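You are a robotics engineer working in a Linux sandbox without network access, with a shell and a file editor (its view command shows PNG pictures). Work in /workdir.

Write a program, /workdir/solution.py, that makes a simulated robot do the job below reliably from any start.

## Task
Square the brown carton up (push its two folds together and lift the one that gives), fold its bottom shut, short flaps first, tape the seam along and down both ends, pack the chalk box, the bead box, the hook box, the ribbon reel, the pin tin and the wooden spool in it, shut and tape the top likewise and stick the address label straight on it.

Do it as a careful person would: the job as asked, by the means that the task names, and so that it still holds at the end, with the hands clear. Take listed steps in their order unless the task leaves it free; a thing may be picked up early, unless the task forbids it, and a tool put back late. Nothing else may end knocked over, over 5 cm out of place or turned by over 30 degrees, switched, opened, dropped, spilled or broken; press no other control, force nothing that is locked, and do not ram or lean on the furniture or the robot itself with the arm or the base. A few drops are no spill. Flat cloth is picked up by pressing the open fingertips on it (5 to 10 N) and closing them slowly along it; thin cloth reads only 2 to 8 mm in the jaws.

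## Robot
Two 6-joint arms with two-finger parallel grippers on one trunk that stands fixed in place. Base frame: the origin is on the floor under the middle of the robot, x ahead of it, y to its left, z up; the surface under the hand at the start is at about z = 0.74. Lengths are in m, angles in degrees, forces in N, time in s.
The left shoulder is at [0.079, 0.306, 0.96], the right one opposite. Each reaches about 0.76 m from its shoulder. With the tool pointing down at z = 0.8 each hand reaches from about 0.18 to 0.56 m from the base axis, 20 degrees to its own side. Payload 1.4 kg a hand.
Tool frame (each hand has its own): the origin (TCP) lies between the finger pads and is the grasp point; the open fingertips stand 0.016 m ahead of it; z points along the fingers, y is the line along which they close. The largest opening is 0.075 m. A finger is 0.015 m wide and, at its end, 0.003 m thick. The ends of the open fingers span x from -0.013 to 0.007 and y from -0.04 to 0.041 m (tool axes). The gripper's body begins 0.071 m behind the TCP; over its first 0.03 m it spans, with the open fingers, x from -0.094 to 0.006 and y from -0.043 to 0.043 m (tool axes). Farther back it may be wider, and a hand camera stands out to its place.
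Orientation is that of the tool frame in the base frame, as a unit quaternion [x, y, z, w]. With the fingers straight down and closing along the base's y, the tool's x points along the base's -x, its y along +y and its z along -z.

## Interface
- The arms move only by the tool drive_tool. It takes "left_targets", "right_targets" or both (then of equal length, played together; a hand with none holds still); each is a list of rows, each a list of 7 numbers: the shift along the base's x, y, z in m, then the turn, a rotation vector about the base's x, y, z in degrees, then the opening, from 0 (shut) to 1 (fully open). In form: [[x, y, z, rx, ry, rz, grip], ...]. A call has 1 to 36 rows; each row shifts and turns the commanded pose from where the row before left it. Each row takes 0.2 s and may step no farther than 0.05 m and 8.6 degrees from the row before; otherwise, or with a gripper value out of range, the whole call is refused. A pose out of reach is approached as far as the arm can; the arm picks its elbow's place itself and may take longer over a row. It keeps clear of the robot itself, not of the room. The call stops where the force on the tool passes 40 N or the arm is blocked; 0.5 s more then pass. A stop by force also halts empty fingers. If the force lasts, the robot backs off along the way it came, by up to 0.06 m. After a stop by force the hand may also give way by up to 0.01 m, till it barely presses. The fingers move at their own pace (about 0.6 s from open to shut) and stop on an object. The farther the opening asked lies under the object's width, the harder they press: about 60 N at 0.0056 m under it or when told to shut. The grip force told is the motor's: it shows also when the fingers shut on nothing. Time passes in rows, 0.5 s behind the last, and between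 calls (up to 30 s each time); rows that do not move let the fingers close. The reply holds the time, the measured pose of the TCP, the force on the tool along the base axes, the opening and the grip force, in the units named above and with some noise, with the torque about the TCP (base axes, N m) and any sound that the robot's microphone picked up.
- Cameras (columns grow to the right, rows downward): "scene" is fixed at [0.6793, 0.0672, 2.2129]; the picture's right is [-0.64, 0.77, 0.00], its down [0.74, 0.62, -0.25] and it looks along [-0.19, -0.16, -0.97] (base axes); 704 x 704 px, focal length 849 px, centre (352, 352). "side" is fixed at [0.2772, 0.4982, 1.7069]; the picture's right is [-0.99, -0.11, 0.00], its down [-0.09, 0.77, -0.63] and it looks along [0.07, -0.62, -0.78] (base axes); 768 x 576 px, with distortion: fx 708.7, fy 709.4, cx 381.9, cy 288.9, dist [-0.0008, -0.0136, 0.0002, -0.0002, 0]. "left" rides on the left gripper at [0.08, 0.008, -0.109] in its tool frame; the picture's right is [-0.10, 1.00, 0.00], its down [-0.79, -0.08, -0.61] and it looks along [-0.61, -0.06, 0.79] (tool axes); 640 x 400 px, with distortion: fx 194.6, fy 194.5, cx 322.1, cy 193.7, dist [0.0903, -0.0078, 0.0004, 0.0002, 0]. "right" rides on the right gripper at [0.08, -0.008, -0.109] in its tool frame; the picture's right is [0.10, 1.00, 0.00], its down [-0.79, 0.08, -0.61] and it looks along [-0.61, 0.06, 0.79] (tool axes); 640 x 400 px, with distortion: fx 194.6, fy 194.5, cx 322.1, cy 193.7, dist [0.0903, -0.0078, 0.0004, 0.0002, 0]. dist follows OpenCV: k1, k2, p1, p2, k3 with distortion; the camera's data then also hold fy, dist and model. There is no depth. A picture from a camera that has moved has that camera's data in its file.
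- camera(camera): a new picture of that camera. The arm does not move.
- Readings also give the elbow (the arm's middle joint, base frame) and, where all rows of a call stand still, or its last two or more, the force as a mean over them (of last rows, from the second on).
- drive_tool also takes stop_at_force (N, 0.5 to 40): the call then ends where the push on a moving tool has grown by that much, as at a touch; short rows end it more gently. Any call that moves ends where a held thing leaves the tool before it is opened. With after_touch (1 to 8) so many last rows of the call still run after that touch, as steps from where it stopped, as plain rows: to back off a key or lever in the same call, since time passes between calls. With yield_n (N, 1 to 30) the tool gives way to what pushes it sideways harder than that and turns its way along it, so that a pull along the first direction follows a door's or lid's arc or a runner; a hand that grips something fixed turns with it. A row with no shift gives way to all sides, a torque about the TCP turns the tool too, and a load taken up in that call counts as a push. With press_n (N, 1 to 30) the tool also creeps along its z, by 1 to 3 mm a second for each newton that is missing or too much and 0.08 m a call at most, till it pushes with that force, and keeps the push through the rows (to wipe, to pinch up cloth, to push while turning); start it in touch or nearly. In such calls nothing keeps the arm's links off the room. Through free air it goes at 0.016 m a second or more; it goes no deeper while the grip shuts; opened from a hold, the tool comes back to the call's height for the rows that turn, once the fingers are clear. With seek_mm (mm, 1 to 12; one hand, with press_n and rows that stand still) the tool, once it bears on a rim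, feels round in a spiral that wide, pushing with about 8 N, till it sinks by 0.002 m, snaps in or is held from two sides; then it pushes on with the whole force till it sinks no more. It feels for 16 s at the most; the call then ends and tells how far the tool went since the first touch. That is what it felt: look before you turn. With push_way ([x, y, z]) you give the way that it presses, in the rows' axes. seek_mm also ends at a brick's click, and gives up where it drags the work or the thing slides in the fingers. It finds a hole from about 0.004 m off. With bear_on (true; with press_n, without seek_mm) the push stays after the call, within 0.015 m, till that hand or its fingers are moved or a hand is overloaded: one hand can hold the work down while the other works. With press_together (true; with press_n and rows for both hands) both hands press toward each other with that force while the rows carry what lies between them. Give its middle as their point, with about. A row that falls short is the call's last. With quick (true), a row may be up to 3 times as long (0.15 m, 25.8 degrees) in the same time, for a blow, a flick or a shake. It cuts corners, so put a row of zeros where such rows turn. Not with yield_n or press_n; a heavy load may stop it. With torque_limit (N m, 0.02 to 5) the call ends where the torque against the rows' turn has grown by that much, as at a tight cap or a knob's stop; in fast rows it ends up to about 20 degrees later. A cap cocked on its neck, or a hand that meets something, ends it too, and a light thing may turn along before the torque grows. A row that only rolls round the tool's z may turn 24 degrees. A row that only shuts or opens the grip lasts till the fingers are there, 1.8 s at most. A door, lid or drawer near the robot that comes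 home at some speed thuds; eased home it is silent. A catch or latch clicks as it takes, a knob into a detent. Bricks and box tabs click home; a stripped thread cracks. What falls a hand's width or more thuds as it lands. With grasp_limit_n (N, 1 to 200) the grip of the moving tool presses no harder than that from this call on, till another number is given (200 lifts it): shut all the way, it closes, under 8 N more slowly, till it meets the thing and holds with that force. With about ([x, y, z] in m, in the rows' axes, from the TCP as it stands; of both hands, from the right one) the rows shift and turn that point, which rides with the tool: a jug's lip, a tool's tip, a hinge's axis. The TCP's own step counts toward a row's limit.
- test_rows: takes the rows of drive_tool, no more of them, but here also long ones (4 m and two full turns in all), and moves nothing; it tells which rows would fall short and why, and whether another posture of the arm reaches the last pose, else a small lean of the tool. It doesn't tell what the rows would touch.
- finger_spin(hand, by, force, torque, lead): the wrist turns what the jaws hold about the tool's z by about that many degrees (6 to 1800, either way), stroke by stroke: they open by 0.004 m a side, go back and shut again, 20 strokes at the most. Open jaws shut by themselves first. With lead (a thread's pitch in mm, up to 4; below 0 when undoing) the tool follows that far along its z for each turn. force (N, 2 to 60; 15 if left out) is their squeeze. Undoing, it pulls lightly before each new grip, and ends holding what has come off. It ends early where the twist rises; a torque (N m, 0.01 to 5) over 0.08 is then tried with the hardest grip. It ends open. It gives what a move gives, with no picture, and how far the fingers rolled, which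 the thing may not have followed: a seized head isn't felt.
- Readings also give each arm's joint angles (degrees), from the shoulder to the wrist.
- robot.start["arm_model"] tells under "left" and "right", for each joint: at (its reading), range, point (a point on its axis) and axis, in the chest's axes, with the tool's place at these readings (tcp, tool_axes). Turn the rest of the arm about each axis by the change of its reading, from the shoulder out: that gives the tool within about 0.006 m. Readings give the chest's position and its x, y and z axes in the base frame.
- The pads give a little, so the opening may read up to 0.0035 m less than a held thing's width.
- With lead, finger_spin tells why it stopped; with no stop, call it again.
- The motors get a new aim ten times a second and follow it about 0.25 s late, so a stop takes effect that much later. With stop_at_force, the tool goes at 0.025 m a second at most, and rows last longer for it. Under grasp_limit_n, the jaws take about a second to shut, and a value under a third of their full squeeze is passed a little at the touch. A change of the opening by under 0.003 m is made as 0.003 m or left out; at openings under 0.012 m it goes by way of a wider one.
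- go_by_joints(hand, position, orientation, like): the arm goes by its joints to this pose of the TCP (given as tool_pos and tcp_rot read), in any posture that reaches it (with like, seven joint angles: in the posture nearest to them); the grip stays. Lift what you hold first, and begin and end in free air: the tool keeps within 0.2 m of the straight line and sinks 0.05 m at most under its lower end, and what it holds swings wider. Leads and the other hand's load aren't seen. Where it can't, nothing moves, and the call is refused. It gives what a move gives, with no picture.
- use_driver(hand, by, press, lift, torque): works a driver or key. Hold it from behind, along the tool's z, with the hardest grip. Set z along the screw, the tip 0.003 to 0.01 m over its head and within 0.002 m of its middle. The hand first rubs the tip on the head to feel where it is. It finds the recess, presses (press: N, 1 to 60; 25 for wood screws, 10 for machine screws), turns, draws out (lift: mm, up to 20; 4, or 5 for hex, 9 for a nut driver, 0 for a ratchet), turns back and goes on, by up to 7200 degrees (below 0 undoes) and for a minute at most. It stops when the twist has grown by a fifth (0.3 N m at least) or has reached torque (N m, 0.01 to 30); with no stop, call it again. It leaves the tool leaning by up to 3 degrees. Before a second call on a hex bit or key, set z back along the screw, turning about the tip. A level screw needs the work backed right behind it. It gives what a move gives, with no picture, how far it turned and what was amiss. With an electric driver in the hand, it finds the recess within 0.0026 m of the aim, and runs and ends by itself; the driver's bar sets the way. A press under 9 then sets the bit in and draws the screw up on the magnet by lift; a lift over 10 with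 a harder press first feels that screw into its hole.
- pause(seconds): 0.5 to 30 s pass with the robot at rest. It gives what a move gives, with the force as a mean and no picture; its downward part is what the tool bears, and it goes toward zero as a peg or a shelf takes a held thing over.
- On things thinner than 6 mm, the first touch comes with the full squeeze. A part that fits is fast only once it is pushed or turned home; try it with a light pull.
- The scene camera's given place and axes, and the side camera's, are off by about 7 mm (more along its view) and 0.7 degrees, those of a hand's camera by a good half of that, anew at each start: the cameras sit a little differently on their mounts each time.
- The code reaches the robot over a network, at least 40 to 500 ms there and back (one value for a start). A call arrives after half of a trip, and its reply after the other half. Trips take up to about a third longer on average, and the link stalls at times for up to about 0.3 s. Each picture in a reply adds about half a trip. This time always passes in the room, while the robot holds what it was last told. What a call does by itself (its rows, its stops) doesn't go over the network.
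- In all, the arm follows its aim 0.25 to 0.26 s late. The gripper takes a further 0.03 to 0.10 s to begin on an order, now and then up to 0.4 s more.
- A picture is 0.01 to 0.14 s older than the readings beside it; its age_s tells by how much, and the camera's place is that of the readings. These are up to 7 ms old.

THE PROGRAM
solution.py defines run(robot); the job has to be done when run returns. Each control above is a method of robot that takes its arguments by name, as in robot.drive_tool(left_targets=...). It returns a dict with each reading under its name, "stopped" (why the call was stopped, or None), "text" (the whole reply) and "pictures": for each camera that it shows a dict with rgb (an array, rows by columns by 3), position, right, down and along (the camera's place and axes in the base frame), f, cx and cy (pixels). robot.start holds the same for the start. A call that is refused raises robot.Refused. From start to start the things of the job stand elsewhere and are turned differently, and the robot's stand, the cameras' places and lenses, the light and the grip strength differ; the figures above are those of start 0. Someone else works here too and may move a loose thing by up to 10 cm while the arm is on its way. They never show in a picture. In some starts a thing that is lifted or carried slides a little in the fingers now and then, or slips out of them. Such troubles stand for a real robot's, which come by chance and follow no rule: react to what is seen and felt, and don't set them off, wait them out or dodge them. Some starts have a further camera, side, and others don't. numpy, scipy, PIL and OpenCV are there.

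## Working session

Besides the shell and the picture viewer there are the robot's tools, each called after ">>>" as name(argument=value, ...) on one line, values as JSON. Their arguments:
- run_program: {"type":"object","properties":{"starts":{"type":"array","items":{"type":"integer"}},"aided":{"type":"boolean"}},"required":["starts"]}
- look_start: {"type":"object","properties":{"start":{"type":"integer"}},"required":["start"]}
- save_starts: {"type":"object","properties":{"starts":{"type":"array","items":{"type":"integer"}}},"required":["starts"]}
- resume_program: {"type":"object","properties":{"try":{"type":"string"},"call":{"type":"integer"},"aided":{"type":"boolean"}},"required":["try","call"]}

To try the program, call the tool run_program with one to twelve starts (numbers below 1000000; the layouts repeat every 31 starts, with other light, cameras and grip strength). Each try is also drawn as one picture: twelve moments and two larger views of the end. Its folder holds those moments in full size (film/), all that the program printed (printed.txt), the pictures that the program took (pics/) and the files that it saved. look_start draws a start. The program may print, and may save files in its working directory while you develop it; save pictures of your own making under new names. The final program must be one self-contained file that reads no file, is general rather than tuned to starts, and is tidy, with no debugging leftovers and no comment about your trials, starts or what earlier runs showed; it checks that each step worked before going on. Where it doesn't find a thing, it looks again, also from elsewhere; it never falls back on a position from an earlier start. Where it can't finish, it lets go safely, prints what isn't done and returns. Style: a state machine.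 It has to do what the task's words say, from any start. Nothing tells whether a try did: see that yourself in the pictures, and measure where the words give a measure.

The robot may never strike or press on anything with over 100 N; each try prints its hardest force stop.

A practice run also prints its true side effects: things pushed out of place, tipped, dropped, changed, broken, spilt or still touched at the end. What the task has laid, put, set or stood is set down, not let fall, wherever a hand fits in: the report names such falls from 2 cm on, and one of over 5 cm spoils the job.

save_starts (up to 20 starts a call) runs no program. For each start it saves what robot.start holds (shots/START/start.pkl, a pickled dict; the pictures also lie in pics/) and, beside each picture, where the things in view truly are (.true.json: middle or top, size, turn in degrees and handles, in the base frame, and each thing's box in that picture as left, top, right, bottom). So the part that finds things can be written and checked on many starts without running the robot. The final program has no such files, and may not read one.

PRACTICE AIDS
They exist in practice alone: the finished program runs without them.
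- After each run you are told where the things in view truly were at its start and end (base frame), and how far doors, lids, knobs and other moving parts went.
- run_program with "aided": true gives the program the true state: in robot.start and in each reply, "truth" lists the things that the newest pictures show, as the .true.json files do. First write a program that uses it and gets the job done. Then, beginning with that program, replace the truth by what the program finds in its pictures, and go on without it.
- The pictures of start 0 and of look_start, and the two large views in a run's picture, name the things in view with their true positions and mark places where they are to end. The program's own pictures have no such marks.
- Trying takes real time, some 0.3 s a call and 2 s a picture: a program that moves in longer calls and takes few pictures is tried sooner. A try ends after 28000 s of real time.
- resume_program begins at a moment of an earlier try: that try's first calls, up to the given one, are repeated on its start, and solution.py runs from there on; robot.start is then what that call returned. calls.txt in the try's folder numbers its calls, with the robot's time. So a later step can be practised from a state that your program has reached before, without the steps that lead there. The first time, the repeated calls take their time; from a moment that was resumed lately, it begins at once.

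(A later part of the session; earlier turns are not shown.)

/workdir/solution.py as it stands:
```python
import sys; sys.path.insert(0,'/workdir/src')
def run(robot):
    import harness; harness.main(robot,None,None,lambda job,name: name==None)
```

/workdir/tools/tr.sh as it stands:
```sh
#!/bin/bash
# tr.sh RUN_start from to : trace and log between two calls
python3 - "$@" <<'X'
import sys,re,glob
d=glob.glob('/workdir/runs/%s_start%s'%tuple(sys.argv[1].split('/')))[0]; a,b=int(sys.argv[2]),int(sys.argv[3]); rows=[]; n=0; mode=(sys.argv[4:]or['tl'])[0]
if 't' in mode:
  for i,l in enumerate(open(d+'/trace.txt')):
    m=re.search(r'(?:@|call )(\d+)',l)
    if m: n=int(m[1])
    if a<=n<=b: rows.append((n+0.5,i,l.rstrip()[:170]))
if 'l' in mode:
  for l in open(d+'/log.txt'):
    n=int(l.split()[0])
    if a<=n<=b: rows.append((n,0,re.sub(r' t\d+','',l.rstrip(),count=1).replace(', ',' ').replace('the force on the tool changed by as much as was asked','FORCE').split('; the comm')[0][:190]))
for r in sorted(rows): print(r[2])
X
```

```bash
cd /workdir && ls && wc -l src/*.py && cat tools/sol.sh && cat tools/dr.sh
```

```text
bak
pics
runs
shots
solution.py
src
start0
tools
v
   119 src/body.py
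    77 src/calib.py
    74 src/carton.py
    33 src/dev.py
   109 src/dev0.py
    90 src/eyes.py
   265 src/find.py
    92 src/harness.py
   324 src/job.py
   197 src/job1.py
   273 src/job2.py
   145 src/job3.py
   130 src/job4.py
    86 src/job5.py
   231 src/kin.py
   253 src/motion.py
   822 src/plan.py
    73 src/room.py
   265 src/vision.py
    24 src/x_drop.py
  3682 total
#!/bin/bash
# sol.sh [resume] [state] [stop state]
q(){ if [ -z "$1" -o "$1" = - ]; then echo None; else echo "'$1'"; fi; }
cat > /workdir/solution.py <<X
import sys; sys.path.insert(0,'/workdir/src')
def run(robot):
    import harness; harness.main(robot,$(q $1),$(q $2),lambda job,name: name==$(q $3))
X
#!/bin/bash
# dr.sh seed layouts... : dry runs, prints only those with remarks
export OMP_NUM_THREADS=1 OPENBLAS_NUM_THREADS=1; s=$1; shift; L=(${@:-$(seq 0 30)}); A=(); B=()
for i in ${!L[@]}; do if ((i%2)); then A+=(${L[i]}); else B+=(${L[i]}); fi; done
python3 /workdir/v/dry.py $s ${A[@]} > /tmp/d0.txt 2>&1 & python3 /workdir/v/dry.py $s ${B[@]} > /tmp/d1.txt 2>&1; wait
cat /tmp/d0.txt /tmp/d1.txt | grep -v "lifts[0-9]*  | Done" | sed 's/there is no room to/NR/g; s/required:[0-9]*<req:[0-9]*<//g; s/Trouble in //g' | cut -c1-330
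```

```bash
cd /workdir && cp -r src bak/src109 && time tools/dr.sh 6
```

```text
3 t1379 cpu16 lifts11 nowatch*2 | Done.
13 t1358 cpu21 lifts12 bend a flap 4 | Done.
25 t1388 cpu17 lifts12 nowatch; turn the carton over 2 | Done.
6 t1384 cpu17 lifts12 nowatch | Done.
20 t1247 cpu20 lifts10 turn the carton over 4 | Done.
22 t1299 cpu17 lifts11 turn the carton over 1 | Done.
real	5m12.560s
user	9m43.170s
sys	0m0.108s
```

```bash
cd /workdir && cat src/job.py && cat src/harness.py
```

```text
from job5 import *


# ---------------------------------------------------------------- the state machine

PATIENCE = 26


class Job(Labeller):
    """Each state does one step, checks it and returns the next state. After trouble it is entered anew."""

    def __init__(self, robot):
        super().__init__(robot)
        self.troubles = (Trouble, robot.Refused)
        self.gun_home = self.way_in = None
        self.guesses, self.seams = [], 0
        self.labelled = False

    def survey(self):
        self.carton, self.room = None, Room()
        self.park()
        scene = self.eyes.look('scene')
        flat = self.find('flat carton', [scene])
        scene.spread = vec(0, 0, 0.015, 0, 0, 0) + 1e-6
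        fit = Fit(lying_flat(flat.place, flat.yaw), loose(0.012, 3), [scene])
        self.carton, self.eyes.scene_move = fit.shape, fit.moves[0] @ self.eyes.scene_move
        self.eyes.place(scene)
        for name in ('rod block', 'sheet'):
            self.note(name, [scene])
            self.room.anchor()
        views = self.true_up(scene)
        for name in ('rod block', 'tape gun', 'sheet', 'label', *ITEMS):
            self.note(name, views[:1])
            self.room.anchor()
        self.gun_home = self.room.seen['tape gun']
        return self.clear_bench

    def clear_bench(self):
        """Puts aside the items that lie where the carton will be worked on, or behind that place."""
        C = upright(*PACKING_SPOTS[0], True)
        for name in ITEMS:
            seen, blocks = self.room.seen[name], self.around(name)
            if distances(seen.place[None], [WORK_ZONE])[0] < 0:
                margin, take = plan_take(seen, blocks)
                blocks += C.blocks() + [WORK_ZONE]
                further, put = plan_put(seen.kind, take, plan_packing(C, name, {}, blocks)[1], self.room, blocks)
                if min(margin, further) > 0:
                    self.lift_item(name, take)
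                    self.put_item(*put)
        return self.make_room

    def make_room(self):
        self.park()
        self.review()
        C, blocks = self.locate(loose(0.01, 3, 3), ()), self.room.blocks()
        margin = min(squaring_margins(C, self.room, blocks))
        if margin < 6:
            better, goal = squaring_place(C, self.room, blocks)
            TRACE('slide', margin, better, goal.middle - C.middle, goal.yaw - C.yaw)
            gun = self.room.seen['tape gun']
            if min(better, plan_slide(C, goal, blocks)[0]) < 6 and gun_gap(gun, C.blocks()) < 50:
                further, aside = gun_aside(gun, C, self.room, self.around('tape gun'))
                if further > 8:
                    self.move_gun(aside)
                    return self.make_room
            if better > margin + 3:
                self.slide_flat(goal)
                self.locate(loose(0.01, 4))
        return self.square

    def square(self):
        self.guesses = [self.carton.but(skew=a) for a in (2, 25, 50, 78)]
        self.open_up()
        if self.locate(loose(0.006, 2, 8, 3, 3)).skew < 55:
            raise Trouble('the carton has folded up again')
        return self.stand

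    def spot(self, spots, margins, what, sealed=False):
        goal = self.required(best_place(spots, sealed or self.carton.sealed, margins, self.room, self.room.blocks()), what)
        TRACE('goal', goal.middle, goal.yaw)
        return goal

    def placed(self, spots, margins, what, *without):
        """Whether the carton stands well for some work. If not, it is shifted."""
        if min(margins(self.carton, self.room.blocks(*without))) > self.least:
            return True
        self.shift_carton(self.spot(spots, margins, what))

    def stand(self):
        """Brings the carton, open end up and squared, to a place where it can be worked on."""
        C = self.carton
        self.review()
        spots, margins = (PACKING_SPOTS, packing_margins) if C.sealed else (FOLDING_SPOTS, short_flap_margins)
        lying, askew = C.w[2] < 0.5, not C.sealed and abs(C.skew - 90) > 5.5 and min(C.flaps[k] for k in 'LR') < 14
        if not (lying or askew or min(margins(C, self.room.blocks())) < self.least + 0.5):
            return self.fetch if C.sealed else self.fold_short

        def all_margins(goal, blocks):
            yield plan_raising(C, before_shearing(goal), blocks)[0] + 5
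            yield from margins(goal, blocks)

        if self.packed:
            self.shift_carton(self.spot(spots, margins, 'work'))
        elif (plan := best_place(spots, C.sealed, all_margins, self.room, self.room.blocks()))[0] < 0.5 and lying:
            self.carry(self.required(lying_place(C, self.spot(spots, margins, 'work'), self.room, self.room.blocks()), 'shift the carton'))
        else:
            self.guesses = [C, self.required(plan, 'stand the carton up')]
            self.raise_up(self.guesses[1])
        self.locate(loose(0.008, 3, 4, 3, 4))
        return self.stand

    def fold_short(self):
        for k in 'NF':
            if self.carton.flaps[k] > 3.5 and min(self.carton.flaps[s] for s in 'LR') < 12:
                self.bend(k, -10)
                self.locate(loose(0.008, 3, 3, 2, 5))
        for k in 'RL':
            if self.carton.flaps[k] < 14:
                self.bend(k, BEND[k])
                if self.locate(loose(0.008, 3, 3, 8, 2)).flaps[k] < 14:
                    raise Trouble('a short flap has not bent')
        if min(self.carton.flaps[k] for k in 'LR') < 58:
            self.press_short_flaps()
            self.locate(loose(0.008, 3, 3, 8, 2))
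        return self.crease_short

    def crease_short(self):
        for k in 'RLRLRL':
            if self.carton.flaps[k] < 86:
                self.squeeze(k)
                if min(self.carton.flaps[s] for s in 'LR') >= 86:
                    self.locate(loose(0.008, 3, 2, 6, 2))
        if min(self.carton.flaps[k] for k in 'LR') < 85:
            raise Trouble('the short flaps do not stay down')
        return self.fold_long

    def fold_long(self):
        self.review()
        goal = self.spot(SEALING_SPOTS, sealing_margins, 'tape the seam')
        for k in 'NF':
            if self.carton.flaps[k] < 28:
                if plan_bend(self.carton, k, BEND[k], self.room.blocks(), goal)[0] < self.least:
                    self.shift_carton(goal)
                self.bend(k, BEND[k], goal)
                if self.locate(loose(0.01, 4, 1.5, 3, 8)).flaps[k] < 28:
                    raise Trouble('a long flap has not bent')
        return self.take_gun

    def take_gun(self):
        """Takes the gun for work, after placing the carton and the gun for that if need be."""
        in_the_way = 'tape gun' in self.fallen and min(taping_margins(self.carton, self.room.blocks('tape gun'))) < self.least
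        if in_the_way or min(gun_margins(self.room.seen['tape gun'], WORK_HOLD, self.around('tape gun'))) < LEAST_MARGIN:
            self.move_gun(self.required(gun_rest(self.gun_home, self.room, self.around('tape gun')), 'turn the tape gun round'))
        elif self.placed(SEALING_SPOTS, taping_margins, 'tape the seam', 'tape gun'):
            self.lift_gun(WORK_HOLD)
            return self.tape
        return self.take_gun

    def tape(self):
        self.guesses = [self.carton, self.carton.but(**SHUT)]
        self.tape_seam()
        return self.check_tape

    def check_tape(self):
        self.guesses = [self.carton.but(**SHUT), self.carton.but(N=43, F=43)]
        self.rest_gun()
        if min(self.locate(loose(0.008, 3, 1, 0, 6), HANDS, (), self.guesses).flaps.values()) < 80:
            return self.take_gun
        self.seams += 1
        near_home = gap(self.room.seen['tape gun'].T, self.gun_home.T)[0] < 0.2
        return self.turn_round if near_home and self.seams < 2 else self.return_gun

    def rest_gun(self):
        if self.hold is not None:
            margin, rest = gun_rest(self.gun_home, self.room, self.around())
            self.lay_gun(rest if min(margin, *gun_margins(rest, self.hold, self.around())) > 1 else self.gun_place)

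    def turn_round(self):
        self.review()
        end = self.spot(PACKING_SPOTS, packing_margins, 'pack the carton', True)
        margins = functools.partial(swinging_margins, start=self.carton, end=end)
        return self.lay_on_side if self.placed(SWINGING_SPOTS, margins, 'turn the carton over') else self.turn_round

    def lay_on_side(self):
        self.guesses = [self.carton, turned_over(self.carton)]
        self.swing_over()
        if not self.locate(loose(0.015, 4, 1.5, 1, 2), HANDS, (), self.guesses).sealed:
            raise Trouble('the carton has not swung over')
        return self.stand

    def fetch(self):
        """Takes the next item as it has to go into the carton, or first puts it where it can be taken so."""
        waiting = [name for name in ITEMS if name not in self.packed]
        if not waiting:
            self.locate(loose(0.008, 3, 1, 2, 2))
            return self.fold_short
        relays = []
        for name in waiting:
            seen, blocks = self.room.seen[name], self.around(name)
            flat = alike(seen.kind, name)
            if flat:
                self.way_in, wanted = plan_packing(self.carton, name, self.packed | {'bumps': self.bumps}, blocks)
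            else:
                wanted = functools.partial(plan_tipping, blocks=blocks)
            margin, take = wanted(seen)
            if margin > 4:
                if flat:
                    self.lift_item(name, take)
                    return self.stow
                further, put = plan_put(name, tipped_flat(name, take), None, self.room, blocks)
            else:
                margin, take = plan_take(seen, blocks)
                further, put = plan_put(seen.kind, take, wanted, self.room, blocks)
            relays.append((min(margin + 3, further), (name, take, put)))
            if relays[-1][0] > 2.5:
                break
        name, take, put = self.required(max(relays, key=lambda r: r[0]), 'take an item')
        self.lift_item(name, take)
        self.put_item(*put)
        return self.fetch

    def stow(self):
        if self.held:
            self.set_inside(self.way_in)
        return self.fetch

    def return_gun(self):
        self.park()
        self.note('tape gun')
        d, a = gap(*[lying_gun(seen) @ frame(GUN_MIDDLE) for seen in (self.room.seen['tape gun'], self.gun_home)])
        if d < 0.02 and a < 12:
            return self.turn_round if self.seams < 2 else self.stick_label
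        self.move_gun(self.gun_home)
        return self.return_gun

    def stick_label(self):
        if not self.labelled:
            if self.label is None:
                self.peel()
            self.lay_label()
        return self.smooth_label

    def smooth_label(self):
        self.locate(loose(0.006, 2))
        askew = self.dab_label()
        self.park()
        print('Done.' if abs(askew) < 5 else 'Not done: the label is %.0f degrees askew.' % abs(askew))

    def free_hands(self):
        """Lets go of the carton, notes what has left the fingers, takes both hands into the open and empties them."""
        arms = self.arms
        if self.labelled:
            self.label, arms.load['left'], arms.opening['left'] = None, NO_LOAD, max(arms.opening['left'], 0.012)
        for hand in HANDS:
            pinching = not len(arms.load[hand]) and arms.width(hand) > arms.opening[hand] + 0.0008
            arms.play({hand: [arms.pose(hand)] * 4}, {hand: min(OPEN, arms.width(hand) + 0.025)} if pinching else None)
        if self.hold is not None and arms.width('right') < 0.012:
            self.lose('tape gun', 'right')
        if self.held and not self.still_held():
            self.lose(self.held[0], self.held[2][0])
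        for hand in HANDS:
            arms.withdraw(hand, self.around())
        if self.held:
            self.put_back()
        self.rest_gun()
        self.park([h for h in HANDS if not len(arms.load[h])])

    def lose(self, name, hand):
        """Notes that a thing has left a hand. Till it is seen again, it is taken to lie under it."""
        self.hold = self.held = None
        self.arms.weight[hand], self.arms.load[hand] = (0.0, TIP), NO_LOAD
        self.room.seen[name] = Sighting(name, vec(*self.arms.tip(hand)[:2], TABLE + STENCILS[name].height), self.gun_home.yaw, 0.0)
        self.fallen.add(name)

    def regroup(self, state):
        """Finds out how things stand after trouble, and returns the state to go on with."""
        self.free_hands()
        if state == self.survey:
            return state
        guesses = [C for C in dict.fromkeys((self.carton, *self.guesses)) if max(abs(C.w[2]), abs(C.f[2])) > 0.9999]
        C = self.locate(loose(0.012, 4, 1.5 if self.seams else 8, 8, 8), [h for h in HANDS if not len(self.arms.load[h])], (), guesses)
        for name in [name for name, seen in self.room.seen.items() if not seen.score]:
            (self.seek if name in ITEMS else self.note)(name)
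        self.review()
        if C.w[2] < 0.5 and state != self.clear_bench:
            return self.stand if C.skew > 55 else self.make_room
        if state in (self.fold_short, self.crease_short, self.fetch) and max(C.flaps[k] for k in 'NF') < 10:
            return self.stand
        return self.take_gun if state == self.tape else state

    def give_up(self):
        for step in (self.free_hands, self.park):
            try:
                step()
            except self.troubles as trouble:
                print('While letting go:', trouble)
        steps = [('shutting and taping the bottom', self.seams > 0), *[('packing the ' + name, name in self.packed) for name in ITEMS],
                 ('shutting and taping the top', self.seams > 1), ('sticking the label on', self.labelled), ('tidying up', False)]
        print('Not done:', ', '.join(step for step, done in steps if not done) + '.')

    def run(self, state):
        """Goes from state to state. Gives up where one is entered too often without the job getting on."""
        efforts, upset, progress = collections.Counter(), False, None
        while state:
            if progress != (progress := (self.seams, len(self.packed))):
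                efforts, self.least = collections.Counter(), LEAST_MARGIN
            efforts[state.__name__] += 3 if upset else 1
            if efforts[state.__name__] > PATIENCE:
                return self.give_up()
            try:
                if upset:
                    state, upset = self.regroup(state), False
                CHECKPOINT(self, state)
                self.guesses = [self.carton]
                state = state()
            except self.troubles as trouble:
                print('Trouble in %s: %s' % (state.__name__, trouble))
                BLAME()
                upset = True


def run(robot):
    job = Job(robot)
    job.run(job.survey)
"""dev harness: counts calls, checkpoints, logs fits against the truth"""
import sys,pickle,time,traceback,builtins,os,resource
sys.path.insert(0,'/workdir/src')
import job as J, vision, find
from job import *
np.set_printoptions(suppress=True,linewidth=200)
class Spy:
    def __init__(s,robot,n=0): s.r=robot; s.n=n; s.start=robot.start; s.Refused=robot.Refused; s.truth={}; s.fresh={}; s.t=0; s.pics=0
    def __getattr__(s,k):
        if k.startswith('__') or k=='r': raise AttributeError(k)
        def call(**kw):
            r=getattr(s.r,k)(**kw); s.n+=1; s.t=r.get('time_s',s.t)
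            if k=='camera':
                s.pics+=1; new={t['name'].replace('brown carton','C'):t for t in r.get('truth') or []}; s.truth.update(new); s.fresh.update(new); s.lastpic=(s.pics,kw['camera'])
                r['pictures'][kw['camera']]['id']=s.pics
            else:
                pickle.dump((s.n,k,kw,{a:b for a,b in r.items() if a not in('pictures','truth','text')}),open('calls.pkl','ab'))
                s.fresh={}; f=sys._getframe(1); w=[]
                while f and len(w)<12: w.append('%s:%d'%(f.f_code.co_name,f.f_lineno)) if 'job' in f.f_code.co_filename else None; f=f.f_back
                extra=[l for l in r['text'].split('\n') if not l.startswith(('left_','right_','time','chest')) and 'joints allow' not in l]
                open('log.txt','a').write('%d t%.0f %s %s %s\n'%(s.n,s.t,'<'.join(w[:2]),' '.join('%s%d %s F%s w%.4f'%(h[0].upper(),len(kw[h+'_targets']),r[h+'_tool_pos'],r[h+'_force'],r[h+'_grip_width']) for h in HANDS if h+'_targets' in kw),' '.join(extra)[:200]))
            return r
        return call
    def __reduce__(s): return (int,())
def short(k): return k[2:].replace(' flap','').replace(' bottom','B').replace(' top','T').replace('front','f').replace('back','b').replace('left','l').replace('right','r')
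def told(spy,C=None):
    t=spy.fresh; o=[]
    if 'C' in t:
        c=t['C']; o.append('%s y%s t%s'%(np.round((C.T[:3,3]+(WIDTH*C.g+BOARD/2*C.f if C.sealed else -BOARD/2*C.f)-c['centre'])*1000).astype(int) if C else c['centre'],c.get('yaw'),c.get('tilt')))
    w=[x['now'] if 'back' not in k else 180-x['now'] for k,x in t.items() if 'wall' in k and 'now' in x]
    if w: o.append('sk%.0f'%w[0])
    o+=['%s%.0f'%(short(k),x['now']) for k,x in sorted(t.items()) if 'flap' in k and abs(x['now'])>0.9]
    return ' '.join(o)
def main(robot,resume=None,state=None,stop=None):
    real=builtins.print
    def quiet(*a,**k):
        t=' '.join(map(str,a)); open('trace.txt','a').write(t+'\n')
        if t.startswith(('Trouble','Done','Not done','While','CRASH')): real(('@%d '%SPY.n+t.replace('Trouble in ',''))[:700 if t[0]=='C' else 110])
        if t.startswith('END'): real(t[:40])
    builtins.print=quiet
    if resume:
        run,n=resume.split('/'); import glob
        job,name=pickle.load(open(glob.glob(f'/workdir/runs/{run}*/state_{n}.pkl')[0],'rb')); spy=Spy(robot,int(n)); job.arms.robot=job.eyes.robot=spy; BASES.update({h:job.arms.truing[h].base@READ_BASES[h] for h in HANDS}); OFFSETS.update({h:job.arms.truing[h].offsets for h in HANDS})
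    else: spy=Spy(robot); job=Job(spy); name='survey'
    builtins.SPY=spy
    for k,v in dict(slippery=[],packed=[],held=None,label=None,labelled=False,guesses=[],seams=1,relays=0).items(): job.__dict__.setdefault(k,v)
    job.__dict__.setdefault('fallen',set()); job.__dict__.setdefault('bumps',[]); job.__dict__.setdefault('least',0.5)
    if isinstance(job.packed,list): job.packed={n:slot_blocks(n,SLOTS[n]) for n in job.packed}
    for n,s in [*job.room.seen.items(),('tape gun',job.gun_home)]: s and s.__dict__.setdefault('kind',n)
    job.troubles=(Trouble,robot.Refused)
    for s in (job.room.seen.get('tape gun'),job.gun_home,job.gun_place): s and s.__dict__.update(place=gun_at(s.place,s.yaw,s.kind).place,T=gun_at(s.place,s.yaw,s.kind).T)
    builtins.BLAME=lambda: print('   at call',spy.n,'<'.join('%s:%d'%(f.name,f.lineno) for f in traceback.extract_tb(sys.exc_info()[2])[:0:-1]))
    class Done(BaseException): pass
    def check(job,st):
        tr=job.troubles; job.troubles=None; pickle.dump((job,st.__name__),open('state_%d.pkl'%spy.n,'wb')); job.troubles=tr; print('==',st.__name__,'call',spy.n,'t%.0f'%spy.t,'cpu%.0f'%time.process_time())
        if stop and stop(job,st.__name__): raise Done
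    builtins.CHECKPOINT=check
    def peek(job,cam='scene'):
        spy.camera(camera=cam); g=spy.fresh.get('red tape gun'); x=''
        if g and job.hold is not None:
            G=job.arms.pose('right')@inv(job.hold); x='gun err(uvw) %s y%s t%s | est y%.0f t%.0f'%(np.round((apply(inv(G),g['centre'])-(.0937,.0165,0))*1000).astype(int),g.get('yaw'),g.get('tilt'),azimuth(G[:3,0]),math.degrees(math.acos(G[2,2])))
        print('  peek@%d'%spy.n,told(spy,job.carton),x)
    builtins.PEEK=peek
    vi=View.__init__
    def vinit(s,p): vi(s,p); s.id=p.get('id')
    View.__init__=vinit
    fi=Fit.__init__
    def finit(s,shape,spread,views,*a):
        fi(s,shape,spread,views,*a); C=s.shape
        pickle.dump((spy.n,shape,spread,[(v.id,v.T,v.hidden,v.spread,v.pivot) for v in views],C,s.moves,dict(spy.fresh)),open('fits.pkl','ab'))
        if spread[0]>1e-5: print('  fit@%d %s (%.3f %.3f %.0f) sk%.0f %s sup%.2f n%d |'%(spy.n,''.join(v.camera[0] for v in views),*C.middle[:2],C.yaw,C.skew,' '.join('%s%.0f'%kv for kv in C.flaps.items() if abs(kv[1])>0.9),s.support,s.found),told(spy,C))
    Fit.__init__=finit
    import job1
    cal=job1.calibrate
    def cal2(S,m): r=cal(S,m); print('  cal',np.round(r[2]).astype(int),np.round(twist(r[1],m),3)); return r
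    job1.calibrate=cal2
    se=find.search
    def search2(view,name,*a,**k):
        S=se(view,name,*a,**k); base=next((n for n in ITEMS if name.startswith(n)),name); t=spy.truth.get({'label':'address label','stuck label':'address label','hanging label':'address label','tape gun':'red tape gun'}.get(name,base))
        e=t and np.round((S.place-(vec(*t['centre'])+(rz(t['yaw'])@vec(-.0937,-.0165,0) if name=='tape gun' else 0)))[:2]*1000).astype(int)
        pickle.dump((spy.n,name,a[:4],k,(view.id,view.T,view.hidden,view.spread,view.pivot),S,t),open('finds.pkl','ab'))
        if name!=base and S.score<0.55: pass
        elif S.score<0.7 and name!='rod block' or view.camera!='scene' or (t and np.abs(e).max()>5 and name!='rod block'): print('  see@%d'%spy.n,name,view.camera,'%.2f'%S.score,e,t and STENCILS[name].period and round(wrap(S.yaw-t['yaw'],STENCILS[name].period)))
        return S
    for m in list(sys.modules.values()):
        if getattr(m,'search',None) is se: m.search=search2
    try: job.run(getattr(job,state or name) if not callable(state) else type(job.run)(state,job))
    except Done: pass
    except Exception:
        print('CRASH',''.join(traceback.format_exc().splitlines(True)[-7:]))
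    for c in ('scene','left','right'): spy.camera(camera=c)
    print('END call',spy.n,'t%.0f'%spy.t,'cpu%.0f'%time.process_time(),'mem%d'%(resource.getrusage(0).ru_maxrss/1024),told(spy))
```

```bash
cd /workdir && ls runs | tail -15 && ls runs/108_start84 | tr '\n' ' ' && tools/sol.sh 108_start84/292
```

```text
107_start76
107_start77
107_start78
107_start79
108_start81
108_start82
108_start83
108_start84
108_start85
108_start86
108_start88
108_start89
108_start90
108_start91
108_start92
calls.pkl calls.txt film film.png finds.pkl fits.pkl log.txt pics printed.txt solution.py state_1.pkl state_111.pkl state_135.pkl state_136.pkl state_184.pkl state_219.pkl state_255.pkl state_266.pkl state_27.pkl state_292.pkl state_299.pkl state_305.pkl state_311.pkl state_319.pkl state_329.pkl state_339.pkl state_61.pkl trace.txt 
```

>>> resume_program(try="108_start84", call=292, aided=true)

```text
start 84: the program ran to its end; ended at 1559 s after 352 calls; force stops 0; side effects: none; picture: runs/109_start84/film.png
truly, at the start (base frame, m): brown carton middle [0.388, -0.175, 0.742], turned -74.0 degrees; chalk box middle [0.297, -0.015, 0.752], turned -29.0 degrees; brown carton inside top [0.346, -0.188, 0.818], turned -74.0 degrees; bead box middle [0.551, 0.206, 0.757], turned 179.0 degrees; hook box middle [0.462, 0.036, 0.75], turned -81.0 degrees; ribbon reel middle [0.457, 0.123, 0.754], turned -24.0 degrees; pin tin middle [0.344, 0.075, 0.753], turned -123.0 degrees; wooden spool middle [0.573, -0.02, 0.76], turned -58.0 degrees; address label middle [0.577, 0.097, 0.815], turned -84.0 degrees; cone holder middle [0.242, 0.417, 0.757], turned -84.0 degrees; brown carton left bottom flap middle [0.297, -0.166, 0.748], turned to 0.0 degrees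 (shut 90.0, open 0.0); cone holder middle [0.249, 0.358, 0.757], turned -84.0 degrees; brown carton front bottom flap middle [0.303, -0.2, 0.742], turned to 0.0 degrees (shut 90.0, open 0.0); thread guide bar middle [0.325, 0.467, 0.746], turned -84.0 degrees; brown carton left wall middle [0.378, -0.142, 0.748], turned to 2.0 degrees (shut 90.0, open 0.0); felt pad middle [0.234, 0.493, 0.744], turned -84.0 degrees
truly, at the end (base frame, m): brown carton middle [0.356, -0.244, 0.866], turned -52.0 degrees; chalk box middle [0.248, 0.119, 0.752], turned -70.0 degrees; brown carton inside top [0.417, -0.196, 0.911], turned -52.0 degrees; bead box middle [0.551, 0.206, 0.757], turned 179.0 degrees; hook box middle [0.462, 0.036, 0.75], turned -81.0 degrees; ribbon reel middle [0.457, 0.123, 0.754], turned -24.0 degrees; pin tin middle [0.364, 0.147, 0.753], turned -125.0 degrees; wooden spool middle [0.573, -0.02, 0.76], turned -58.0 degrees; address label middle [0.577, 0.097, 0.815], turned -84.0 degrees; brown carton front bottom flap middle [0.386, -0.22, 0.917], turned to 90.2 degrees (shut 90.0, open 0.0); brown carton left bottom flap middle [0.372, -0.142, 0.913], turned to 90.2 degrees (shut 90.0, open 0.0); brown carton right bottom flap middle [0.465, -0.256, 0.913], turned to 91.0 degrees (shut 90.0, open 0.0); brown carton back bottom flap middle [0.451, -0.177, 0.917], turned to 90.3 degrees (shut 90.0, open 0.0); cone holder middle [0.242, 0.417, 0.757], turned -84.0 degrees; spool rod middle [0.354, 0.254, 0.794], turned -84.0 degrees; thread guide bar middle [0.325, 0.467, 0.746], turned -84.0 degrees
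truly, parts that move: brown carton left bottom flap turns from 90 (shut) to 0 (open) degrees: 0 at the start, -1.1 to 162.6 on the way, 90.2 at the end; brown carton front bottom flap turns from 90 (shut) to 0 (open) degrees: 0 at the start, -3 to 90.4 on the way, 90.2 at the end; brown carton left wall turns from 90 (shut) to 0 (open) degrees: 2 at the start, 2 to 90.8 on the way, 87.5 at the end; brown carton left top flap turns from 90 (shut) to 0 (open) degrees: 0 at the start, 0 to 1.4 on the way, 1.4 at the end; brown carton back bottom flap turns from 90 (shut) to 0 (open) degrees: 0 at the start, -1.5 to 90.4 on the way, 90.3 at the end; brown carton front top flap turns from 90 (shut) to 0 (open) degrees: 0 at the start, 0 to 1.6 on the way, 1.1 at the end; brown carton back wall turns from 90 (shut) to 0 (open) degrees: 178 at the start, 89.2 to 178 on the way, 92.5 at the end; brown carton right bottom flap turns from 90 (shut) to 0 (open) degrees: -0 at the start, -0.6 to 165.7 on the way, 91 at the end
@360 take_gun: stopped in row 7 (right hand): the held thing left the tool; the commanded pose is now the meas
@429 tape: the tape does not run along the whole seam and down both ends
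@454 tape: stopped in row 17 (right hand): the held thing left the tool; the commanded pose is now the measure
@499 tape: stopped in row 35 (right hand): the held thing left the tool; the commanded pose is now the measure
@546 take_gun: stopped in row 1 (right hand): the held thing left the tool; the commanded pose is now the meas
@592 tape: stopped in row 27 (right hand): the held thing left the tool; the commanded pose is now the measure
@641 Not done: shutting and taping the bottom, packing the chalk box, packing the bead box, packing the hook b
END call 644 t1557 cpu147 mem245 [0.356,
```

```bash
cd /workdir && tools/tr.sh 109/84 292 645 t | cut -c1-220 | head -150
```

```text
== take_gun call 292 t0 cpu1
    carry {'left': (10, 55, -90), 'right': (70, 45, -90)}
  fit@297 slr (0.491 -0.233 -51) sk88 L91 R91 N53 F52 sup0.77 n581 | [1 0 0] y-51.0 t90 sk87 bB51 fB53 lB90 rB91
  fit@305 slr (0.431 -0.215 -50) sk87 L92 R91 N53 F52 sup0.80 n613 | [ 0 -1  0] y-51.0 t90 sk87 bB51 fB53 lB90 rB91
  see@308 tape gun scene 0.40 [12  0] -1
  see@308 tape gun upside down scene 0.48 None None
== take_gun call 308 t606 cpu7
    drag tape gun on its roller [ 0.6491 -0.1897  0.7587] -84.9825
  peek@311 [ 0 -1  0] y-51.0 t90 sk87 bB51 bT1 rB91
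  see@314 tape gun scene 0.40 [15  0] -1
  see@314 tape gun upside down scene 0.46 None None
== take_gun call 314 t629 cpu13
    drag tape gun on its roller [ 0.6471 -0.2427  0.7587] -82.2551
  peek@317 [ 0 -1  0] y-51.0 t90 sk87 bB51 bT1 fB53 rB91
  see@320 tape gun scene 0.37 [-96 112] -142
  see@320 tape gun upside down scene 0.40 None None
== take_gun call 320 t652 cpu17
    drag tape gun on its roller [ 0.6361 -0.3277  0.7587] -85.3956
  peek@323 [ 0 -1  0] y-51.0 t90 rB91
  see@326 tape gun scene 0.37 [-93 206] -147
  see@326 tape gun upside down scene 0.37 None None
== take_gun call 326 t674 cpu22
    drag tape gun on its roller [ 0.6331 -0.4227  0.7587] -81.3846
  peek@329 [ 0 -1  0] y-51.0 t90 rB91
  see@332 tape gun scene 0.37 [-75 118] -146
  see@332 tape gun upside down scene 0.39 None None
== take_gun call 332 t698 cpu28
    carry {'left': (10, 55, -90), 'right': (70, 55, -90)}
  fit@337 slr (0.431 -0.214 -50) sk88 L92 R91 N53 F52 sup0.81 n587 | [ 0 -1  0] y-51.0 t90 sk87 bB51 fB53 lB90 rB91
  fit@345 slr (0.394 -0.156 -49) sk87 L92 R91 N53 F52 sup0.71 n540 | [ 0 -2  0] y-50.0 t90 sk87 bB51 fB53 lB90 rB91
  see@348 tape gun scene 0.35 [-113  180] -144
  see@348 tape gun upside down scene 0.39 None None
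== take_gun call 348 t744 cpu34
    drag tape gun on its roller [ 0.6161 -0.3327  0.7587] -81.8894
  peek@351 [ 0 -2  0] y-50.0 t90 sk87
  see@354 tape gun scene 0.35 [-113  272] -146
  see@354 tape gun upside down scene 0.37 None None
== take_gun call 354 t767 cpu39
    move gun tape gun on its roller [ 0.6161 -0.4247  0.7587] -79.162 tape gun [ 0.63  -0.44   0.769] -30 (-0.049, 42)
  see@356 tape gun right 0.37 [15 24] 3
  see@356 tape gun on its roll right 0.76 None None
  see@356 tape gun on its roller right 0.91 None None
  see@356 tape gun upside down right 0.41 None None
  peek@359 [ 0 -2  0] y-50.0 t90 sk87 rB91
Trouble in take_gun: stopped in row 7 (right hand): the held thing left the tool; the commanded pose is now the measured one
   at call 360 run:168<line:174<shift:186<lift_gun:26<move_gun:49<take_gun:153
  fit@368 slr (0.394 -0.156 -49) sk87 L100 R88 N53 F52 sup0.71 n554 | [ 0 -2  0] y-50.0 t90 sk87 bB51 fB53 lB90 rB91
  see@369 tape gun scene 0.96 [  9 -14] 12
  see@369 tape gun on its roll scene 0.51 None None
  see@369 tape gun on its roller scene 0.44 None None
  see@369 tape gun upside down scene 0.41 None None
  see@370 tape gun scene 0.96 [  9 -14] 12
== take_gun call 370 t805 cpu49
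    move gun tape gun [ 0.6116 -0.4418  0.769 ] -67.6851 tape gun [ 0.3916 -0.5869  0.769 ] 30 ()
  see@372 tape gun right 0.91 [-2  8] 1
  see@372 tape gun on its roll right 0.53 None None
  see@372 tape gun on its roller right 0.49 None None
  see@372 tape gun upside down right 0.44 None None
  peek@375 [ 0 -2  0] y-50.0 t90 sk87 bB51 fB53 lB90
  peek@377 [ 0 -2  0] y-50.0 t90 sk87 bB51 fB53 lB90 gun err(uvw) [10 -1 -3] y-69.0 t1 | est y-67 t1
  peek@380 [ 0 -2  0] y-50.0 t90 sk87 bB51 fB53 lB90 gun err(uvw) [ 8  0 -2] y29.0 t2 | est y30 t1
== take_gun call 383 t843 cpu52
  see@385 tape gun right 0.80 [6 1] 1
  peek@388 [ 0 -2  0] y-50.0 t90 sk87 bB51 fB53 lB90
  peek@390 [ 0 -2  0] y-50.0 t90 sk87 bB51 fB53 lB90 gun err(uvw) [-2  0  1] y29.0 t0 | est y30 t1
== tape call 390 t858 cpu53
  fit@396 slr (0.393 -0.155 -49) sk87 L100 R88 N53 F51 sup0.80 n273 | [-1 -2  0] y-50.0 t90 sk87 bB51 fB53 lB90 rB91
    hold [-0.0032  0.003  -0.0002] [-4.1  5.6 23.2]
  fit@399 sl (0.388 -0.151 -50) sk88 L90 R90 N91 F90 sup0.87 n309 | [-2  0  0] y-50.0 t90 sk87 bB88 fB90 lB90 rB91
    roll [ 0.1275 -0.046  88.      0.      0.    ] [ 0.1263 -0.004  -0.0487] 88 []
    roll [ 0.1275 -0.046  88.     -6.5     0.    ] [ 0.1336 -0.0036 -0.0468] 87 ['rip']
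    roll [ 0.1275 -0.036  88.     -6.5    -1.    ] [ 0.1332 -0.0045 -0.0371] 87 ['rip']
    roll [ 0.1275 -0.024  88.     -6.5    -1.    ] [ 0.133  -0.0046 -0.0267] 87 []
    roll [ 0.1275 -0.008  88.     -6.5    -1.    ] [ 0.1333 -0.0047 -0.0095] 87 ['rip']
    roll [ 0.1275 -0.004  88.     -1.     -1.    ] [ 0.1257 -0.0025 -0.0033] 89 []
    roll [ 0.098  0.02  88.     0.     0.   ] [ 0.0944 -0.0053  0.0197] 89 []
    roll [ 0.096  0.014 88.     0.     6.5  ] [ 0.0919 -0.0028  0.0114] 89 ['rip']
    roll [ 0.05   0.014 88.    -1.     6.5  ] [ 0.0431 -0.0011  0.0126] 89 ['rip', 'rip']
  peek@409 [-1  1  0] y-50.0 t90 sk88 bB90 fB90 lB90 rB91 gun err(uvw) [-4  1 -5] y-107.0 t89 | est y-133 t89
    hold [-0.0016  0.0032  0.0048] [ 0.7  0.6 18.3]
    roll [ 0.     0.014 78.    -1.     6.5  ] [-0.0044  0.0004  0.0127] 79 ['rip', 'rip', 'rip']
    roll [-0.04   0.014 60.    -1.     6.5  ] [-0.0443 -0.0007  0.0125] 61 ['rip', 'rip']
    roll [-0.075  0.014 52.    -1.     6.5  ] [-0.0783 -0.0009  0.0122] 53 ['rip', 'rip']
    roll [-0.104  0.014 46.    -1.     6.5  ] [-0.1069  0.0026  0.012 ] 47 ['rip']
  peek@417 [ 0 -1  0] y-50.0 t90 sk88 bB90 fB90 lB90 gun err(uvw) [-2  3 -4] y-49.0 t90 | est y-49 t89
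    roll [-0.1295 -0.002  38.      0.      1.    ] [-0.1358  0.0018 -0.0084] 40 []
    roll [-0.1275 -0.007  38.      7.      0.    ] [-0.1257  0.0017 -0.0008] 37 []
    roll [-0.1275 -0.007  38.      9.      0.    ] [-0.0752 -0.024   0.0287] 26 ['snap']
    roll [-0.1275 -0.015  38.      9.      1.    ] [-0.0732 -0.0261  0.02  ] 26 []
    roll [-0.1275 -0.024  38.      9.      1.    ] [-0.0738 -0.0258  0.0112] 26 []
    roll [-0.1275 -0.033  38.      9.      1.    ] [-0.0729 -0.0271  0.0031] 26 []
    roll [-0.1275 -0.042  38.      9.      1.    ] [-0.0668 -0.0293  0.001 ] 24 []
  peek@425 [-3  0  0] y-49.0 t90 sk88 bB90 fB90 lB90 gun err(uvw) [-2  2 -3] y-57.0 t87 | est y-56 t86
    roll [-0.1275 -0.054  42.      1.      1.    ] [-0.0668 -0.023   0.0018] 28 []
    roll [-0.16  0.05 65.    0.    0.  ] [-0.1595 -0.0008  0.0515] 65 ['rip']
    roll [-0.02  0.08 70.    0.    0.  ] [-0.0207 -0.0027  0.0791] 70 ['snap']
    rips [3] [3] [8] [0, 0]
Trouble in tape: the tape does not run along the whole seam and down both ends
   at call 429 tape_seam:145<tape:161
  peek@435 [-3  0  0] y-49.0 t90 sk88 bB90 fB90 lB90 rB91 gun err(uvw) [1 1 2] y30.0 t0 | est y30 t2
  fit@445 slr (0.392 -0.152 -49) sk87 L91 R83 N87 F88 sup0.77 n519 | [ 0 -2  0] y-49.0 t90 sk88 bB90 fB90 lB90 rB91
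  fit@445 slr (0.393 -0.154 -49) sk87 L99 R87 N74 F77 sup0.71 n507 | [ 1 -3  0] y-49.0 t90 sk88 bB90 fB90 lB90 rB91
  fit@445 slr (0.392 -0.152 -49) sk87 L91 R87 N88 F88 sup0.78 n527 | [ 1 -1  0] y-49.0 t90 sk88 bB90 fB90 lB90 rB91
== take_gun call 446 t994 cpu56
  see@448 tape gun right 0.78 [5 2] 1
  peek@451 [ 1 -1  0] y-49.0 t90 sk88 bB90 fB90 lB90
  peek@453 [ 1 -1  0] y-49.0 t90 sk88 bB90 fB90 lB90 gun err(uvw) [-2  1  1] y30.0 t0 | est y31 t1
== tape call 453 t1015 cpu57
Trouble in tape: stopped in row 17 (right hand): the held thing left the tool; the commanded pose is now the measured one
   at call 454 run:168<travel:226<go:56<tape_seam:103<tape:161
  fit@463 slr (0.392 -0.152 -49) sk87 L92 R86 N87 F88 sup0.75 n513 | [ 0 -1  0] y-49.0 t90 sk88 bB90 fB90 lB90 rB91
  fit@463 slr (0.392 -0.152 -49) sk87 L91 R88 N88 F89 sup0.75 n515 | [ 0 -1  0] y-49.0 t90 sk88 bB90 fB90 lB90 rB91
  see@464 tape gun scene 0.97 [301  60] 87
  see@464 tape gun on its roll scene 0.49 None None
  see@464 tape gun on its roller scene 0.37 None None
  see@464 tape gun upside down scene 0.43 None None
  see@465 tape gun scene 0.97 [301  60] 87
== take_gun call 465 t1039 cpu64
    drag tape gun [ 0.6898 -0.5292  0.769 ] 116.9715
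  peek@468 [ 0 -1  0] y-49.0 t90 sk88 bB90 fB90 lB90 rB91
  see@472 tape gun scene 0.97 [6 7] 0
  see@472 tape gun on its roll scene 0.49 None None
  see@472 tape gun on its roller scene 0.34 None None
  see@472 tape gun upside down scene 0.43 None None
== take_gun call 472 t1071 cpu69
    drag tape gun [ 0.6338 -0.5242  0.769 ] 116.4202
  peek@475 [ 0 -1  0] y-49.0 t90 sk88 bB90 fB90 fT2 rB91
  see@478 tape gun scene 0.97 [7 7] 1
  see@478 tape gun on its roll scene 0.49 None None
  see@478 tape gun on its roller scene 0.41 None None
  see@478 tape gun upside down scene 0.43 None None
== take_gun call 478 t1093 cpu74
    move gun tape gun [ 0.5768 -0.5212  0.769 ] 116.5997 tape gun [ 0.3916 -0.5869  0.769 ] 30 ()
  see@480 tape gun right 0.91 [1 5] 1
  see@480 tape gun on its roll right 0.31 None None
  see@480 tape gun on its roller right 0.26 None None
  see@480 tape gun upside down right 0.43 None None
  peek@483 [ 0 -1  0] y-49.0 t90 sk88 rB91
  peek@485 [ 0 -1  0] y-49.0 t90 sk88 rB91 gun err(uvw) [-4  1  3] y116.0 t1 | est y117 t1
  peek@488 [ 0 -1  0] y-49.0 t90 sk88 gun err(uvw) [-4  0  2] y30.0 t1 | est y30 t1
== take_gun call 491 t1125 cpu77
  see@493 tape gun right 0.75 [5 0] 1
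  peek@496 [ 0 -1  0] y-49.0 t90
  peek@498 [ 0 -1  0] y-49.0 t90 sk88 gun err(uvw) [-2  0  0] y30.0 t0 | est y30 t1
== tape call 498 t1136 cpu77
Trouble in tape: stopped in row 35 (right hand): the held thing left the tool; the commanded pose is now the measured one
   at call 499 run:168<travel:226<go:56<tape_seam:103<tape:161
  fit@507 slr (0.398 -0.155 -53) sk92 L92 R86 N83 F86 sup0.26 n202 | [ 53 -72   0] y-54.0 t90 sk88 bB90 fB90 lB90 lT1 rB91
  fit@507 slr (0.398 -0.155 -53) sk91 L90 R90 N83 F87 sup0.26 n204 | [ 53 -72   0] y-54.0 t90 sk88 bB90 fB90 lB90 lT1 rB91
  fit@507 slr (0.350 -0.089 -54) sk88 L85 R84 N88 F88 sup0.65 n435 | [1 0 0] y-54.0 t90 sk88 bB90 fB90 lB90 lT1 rB91
```

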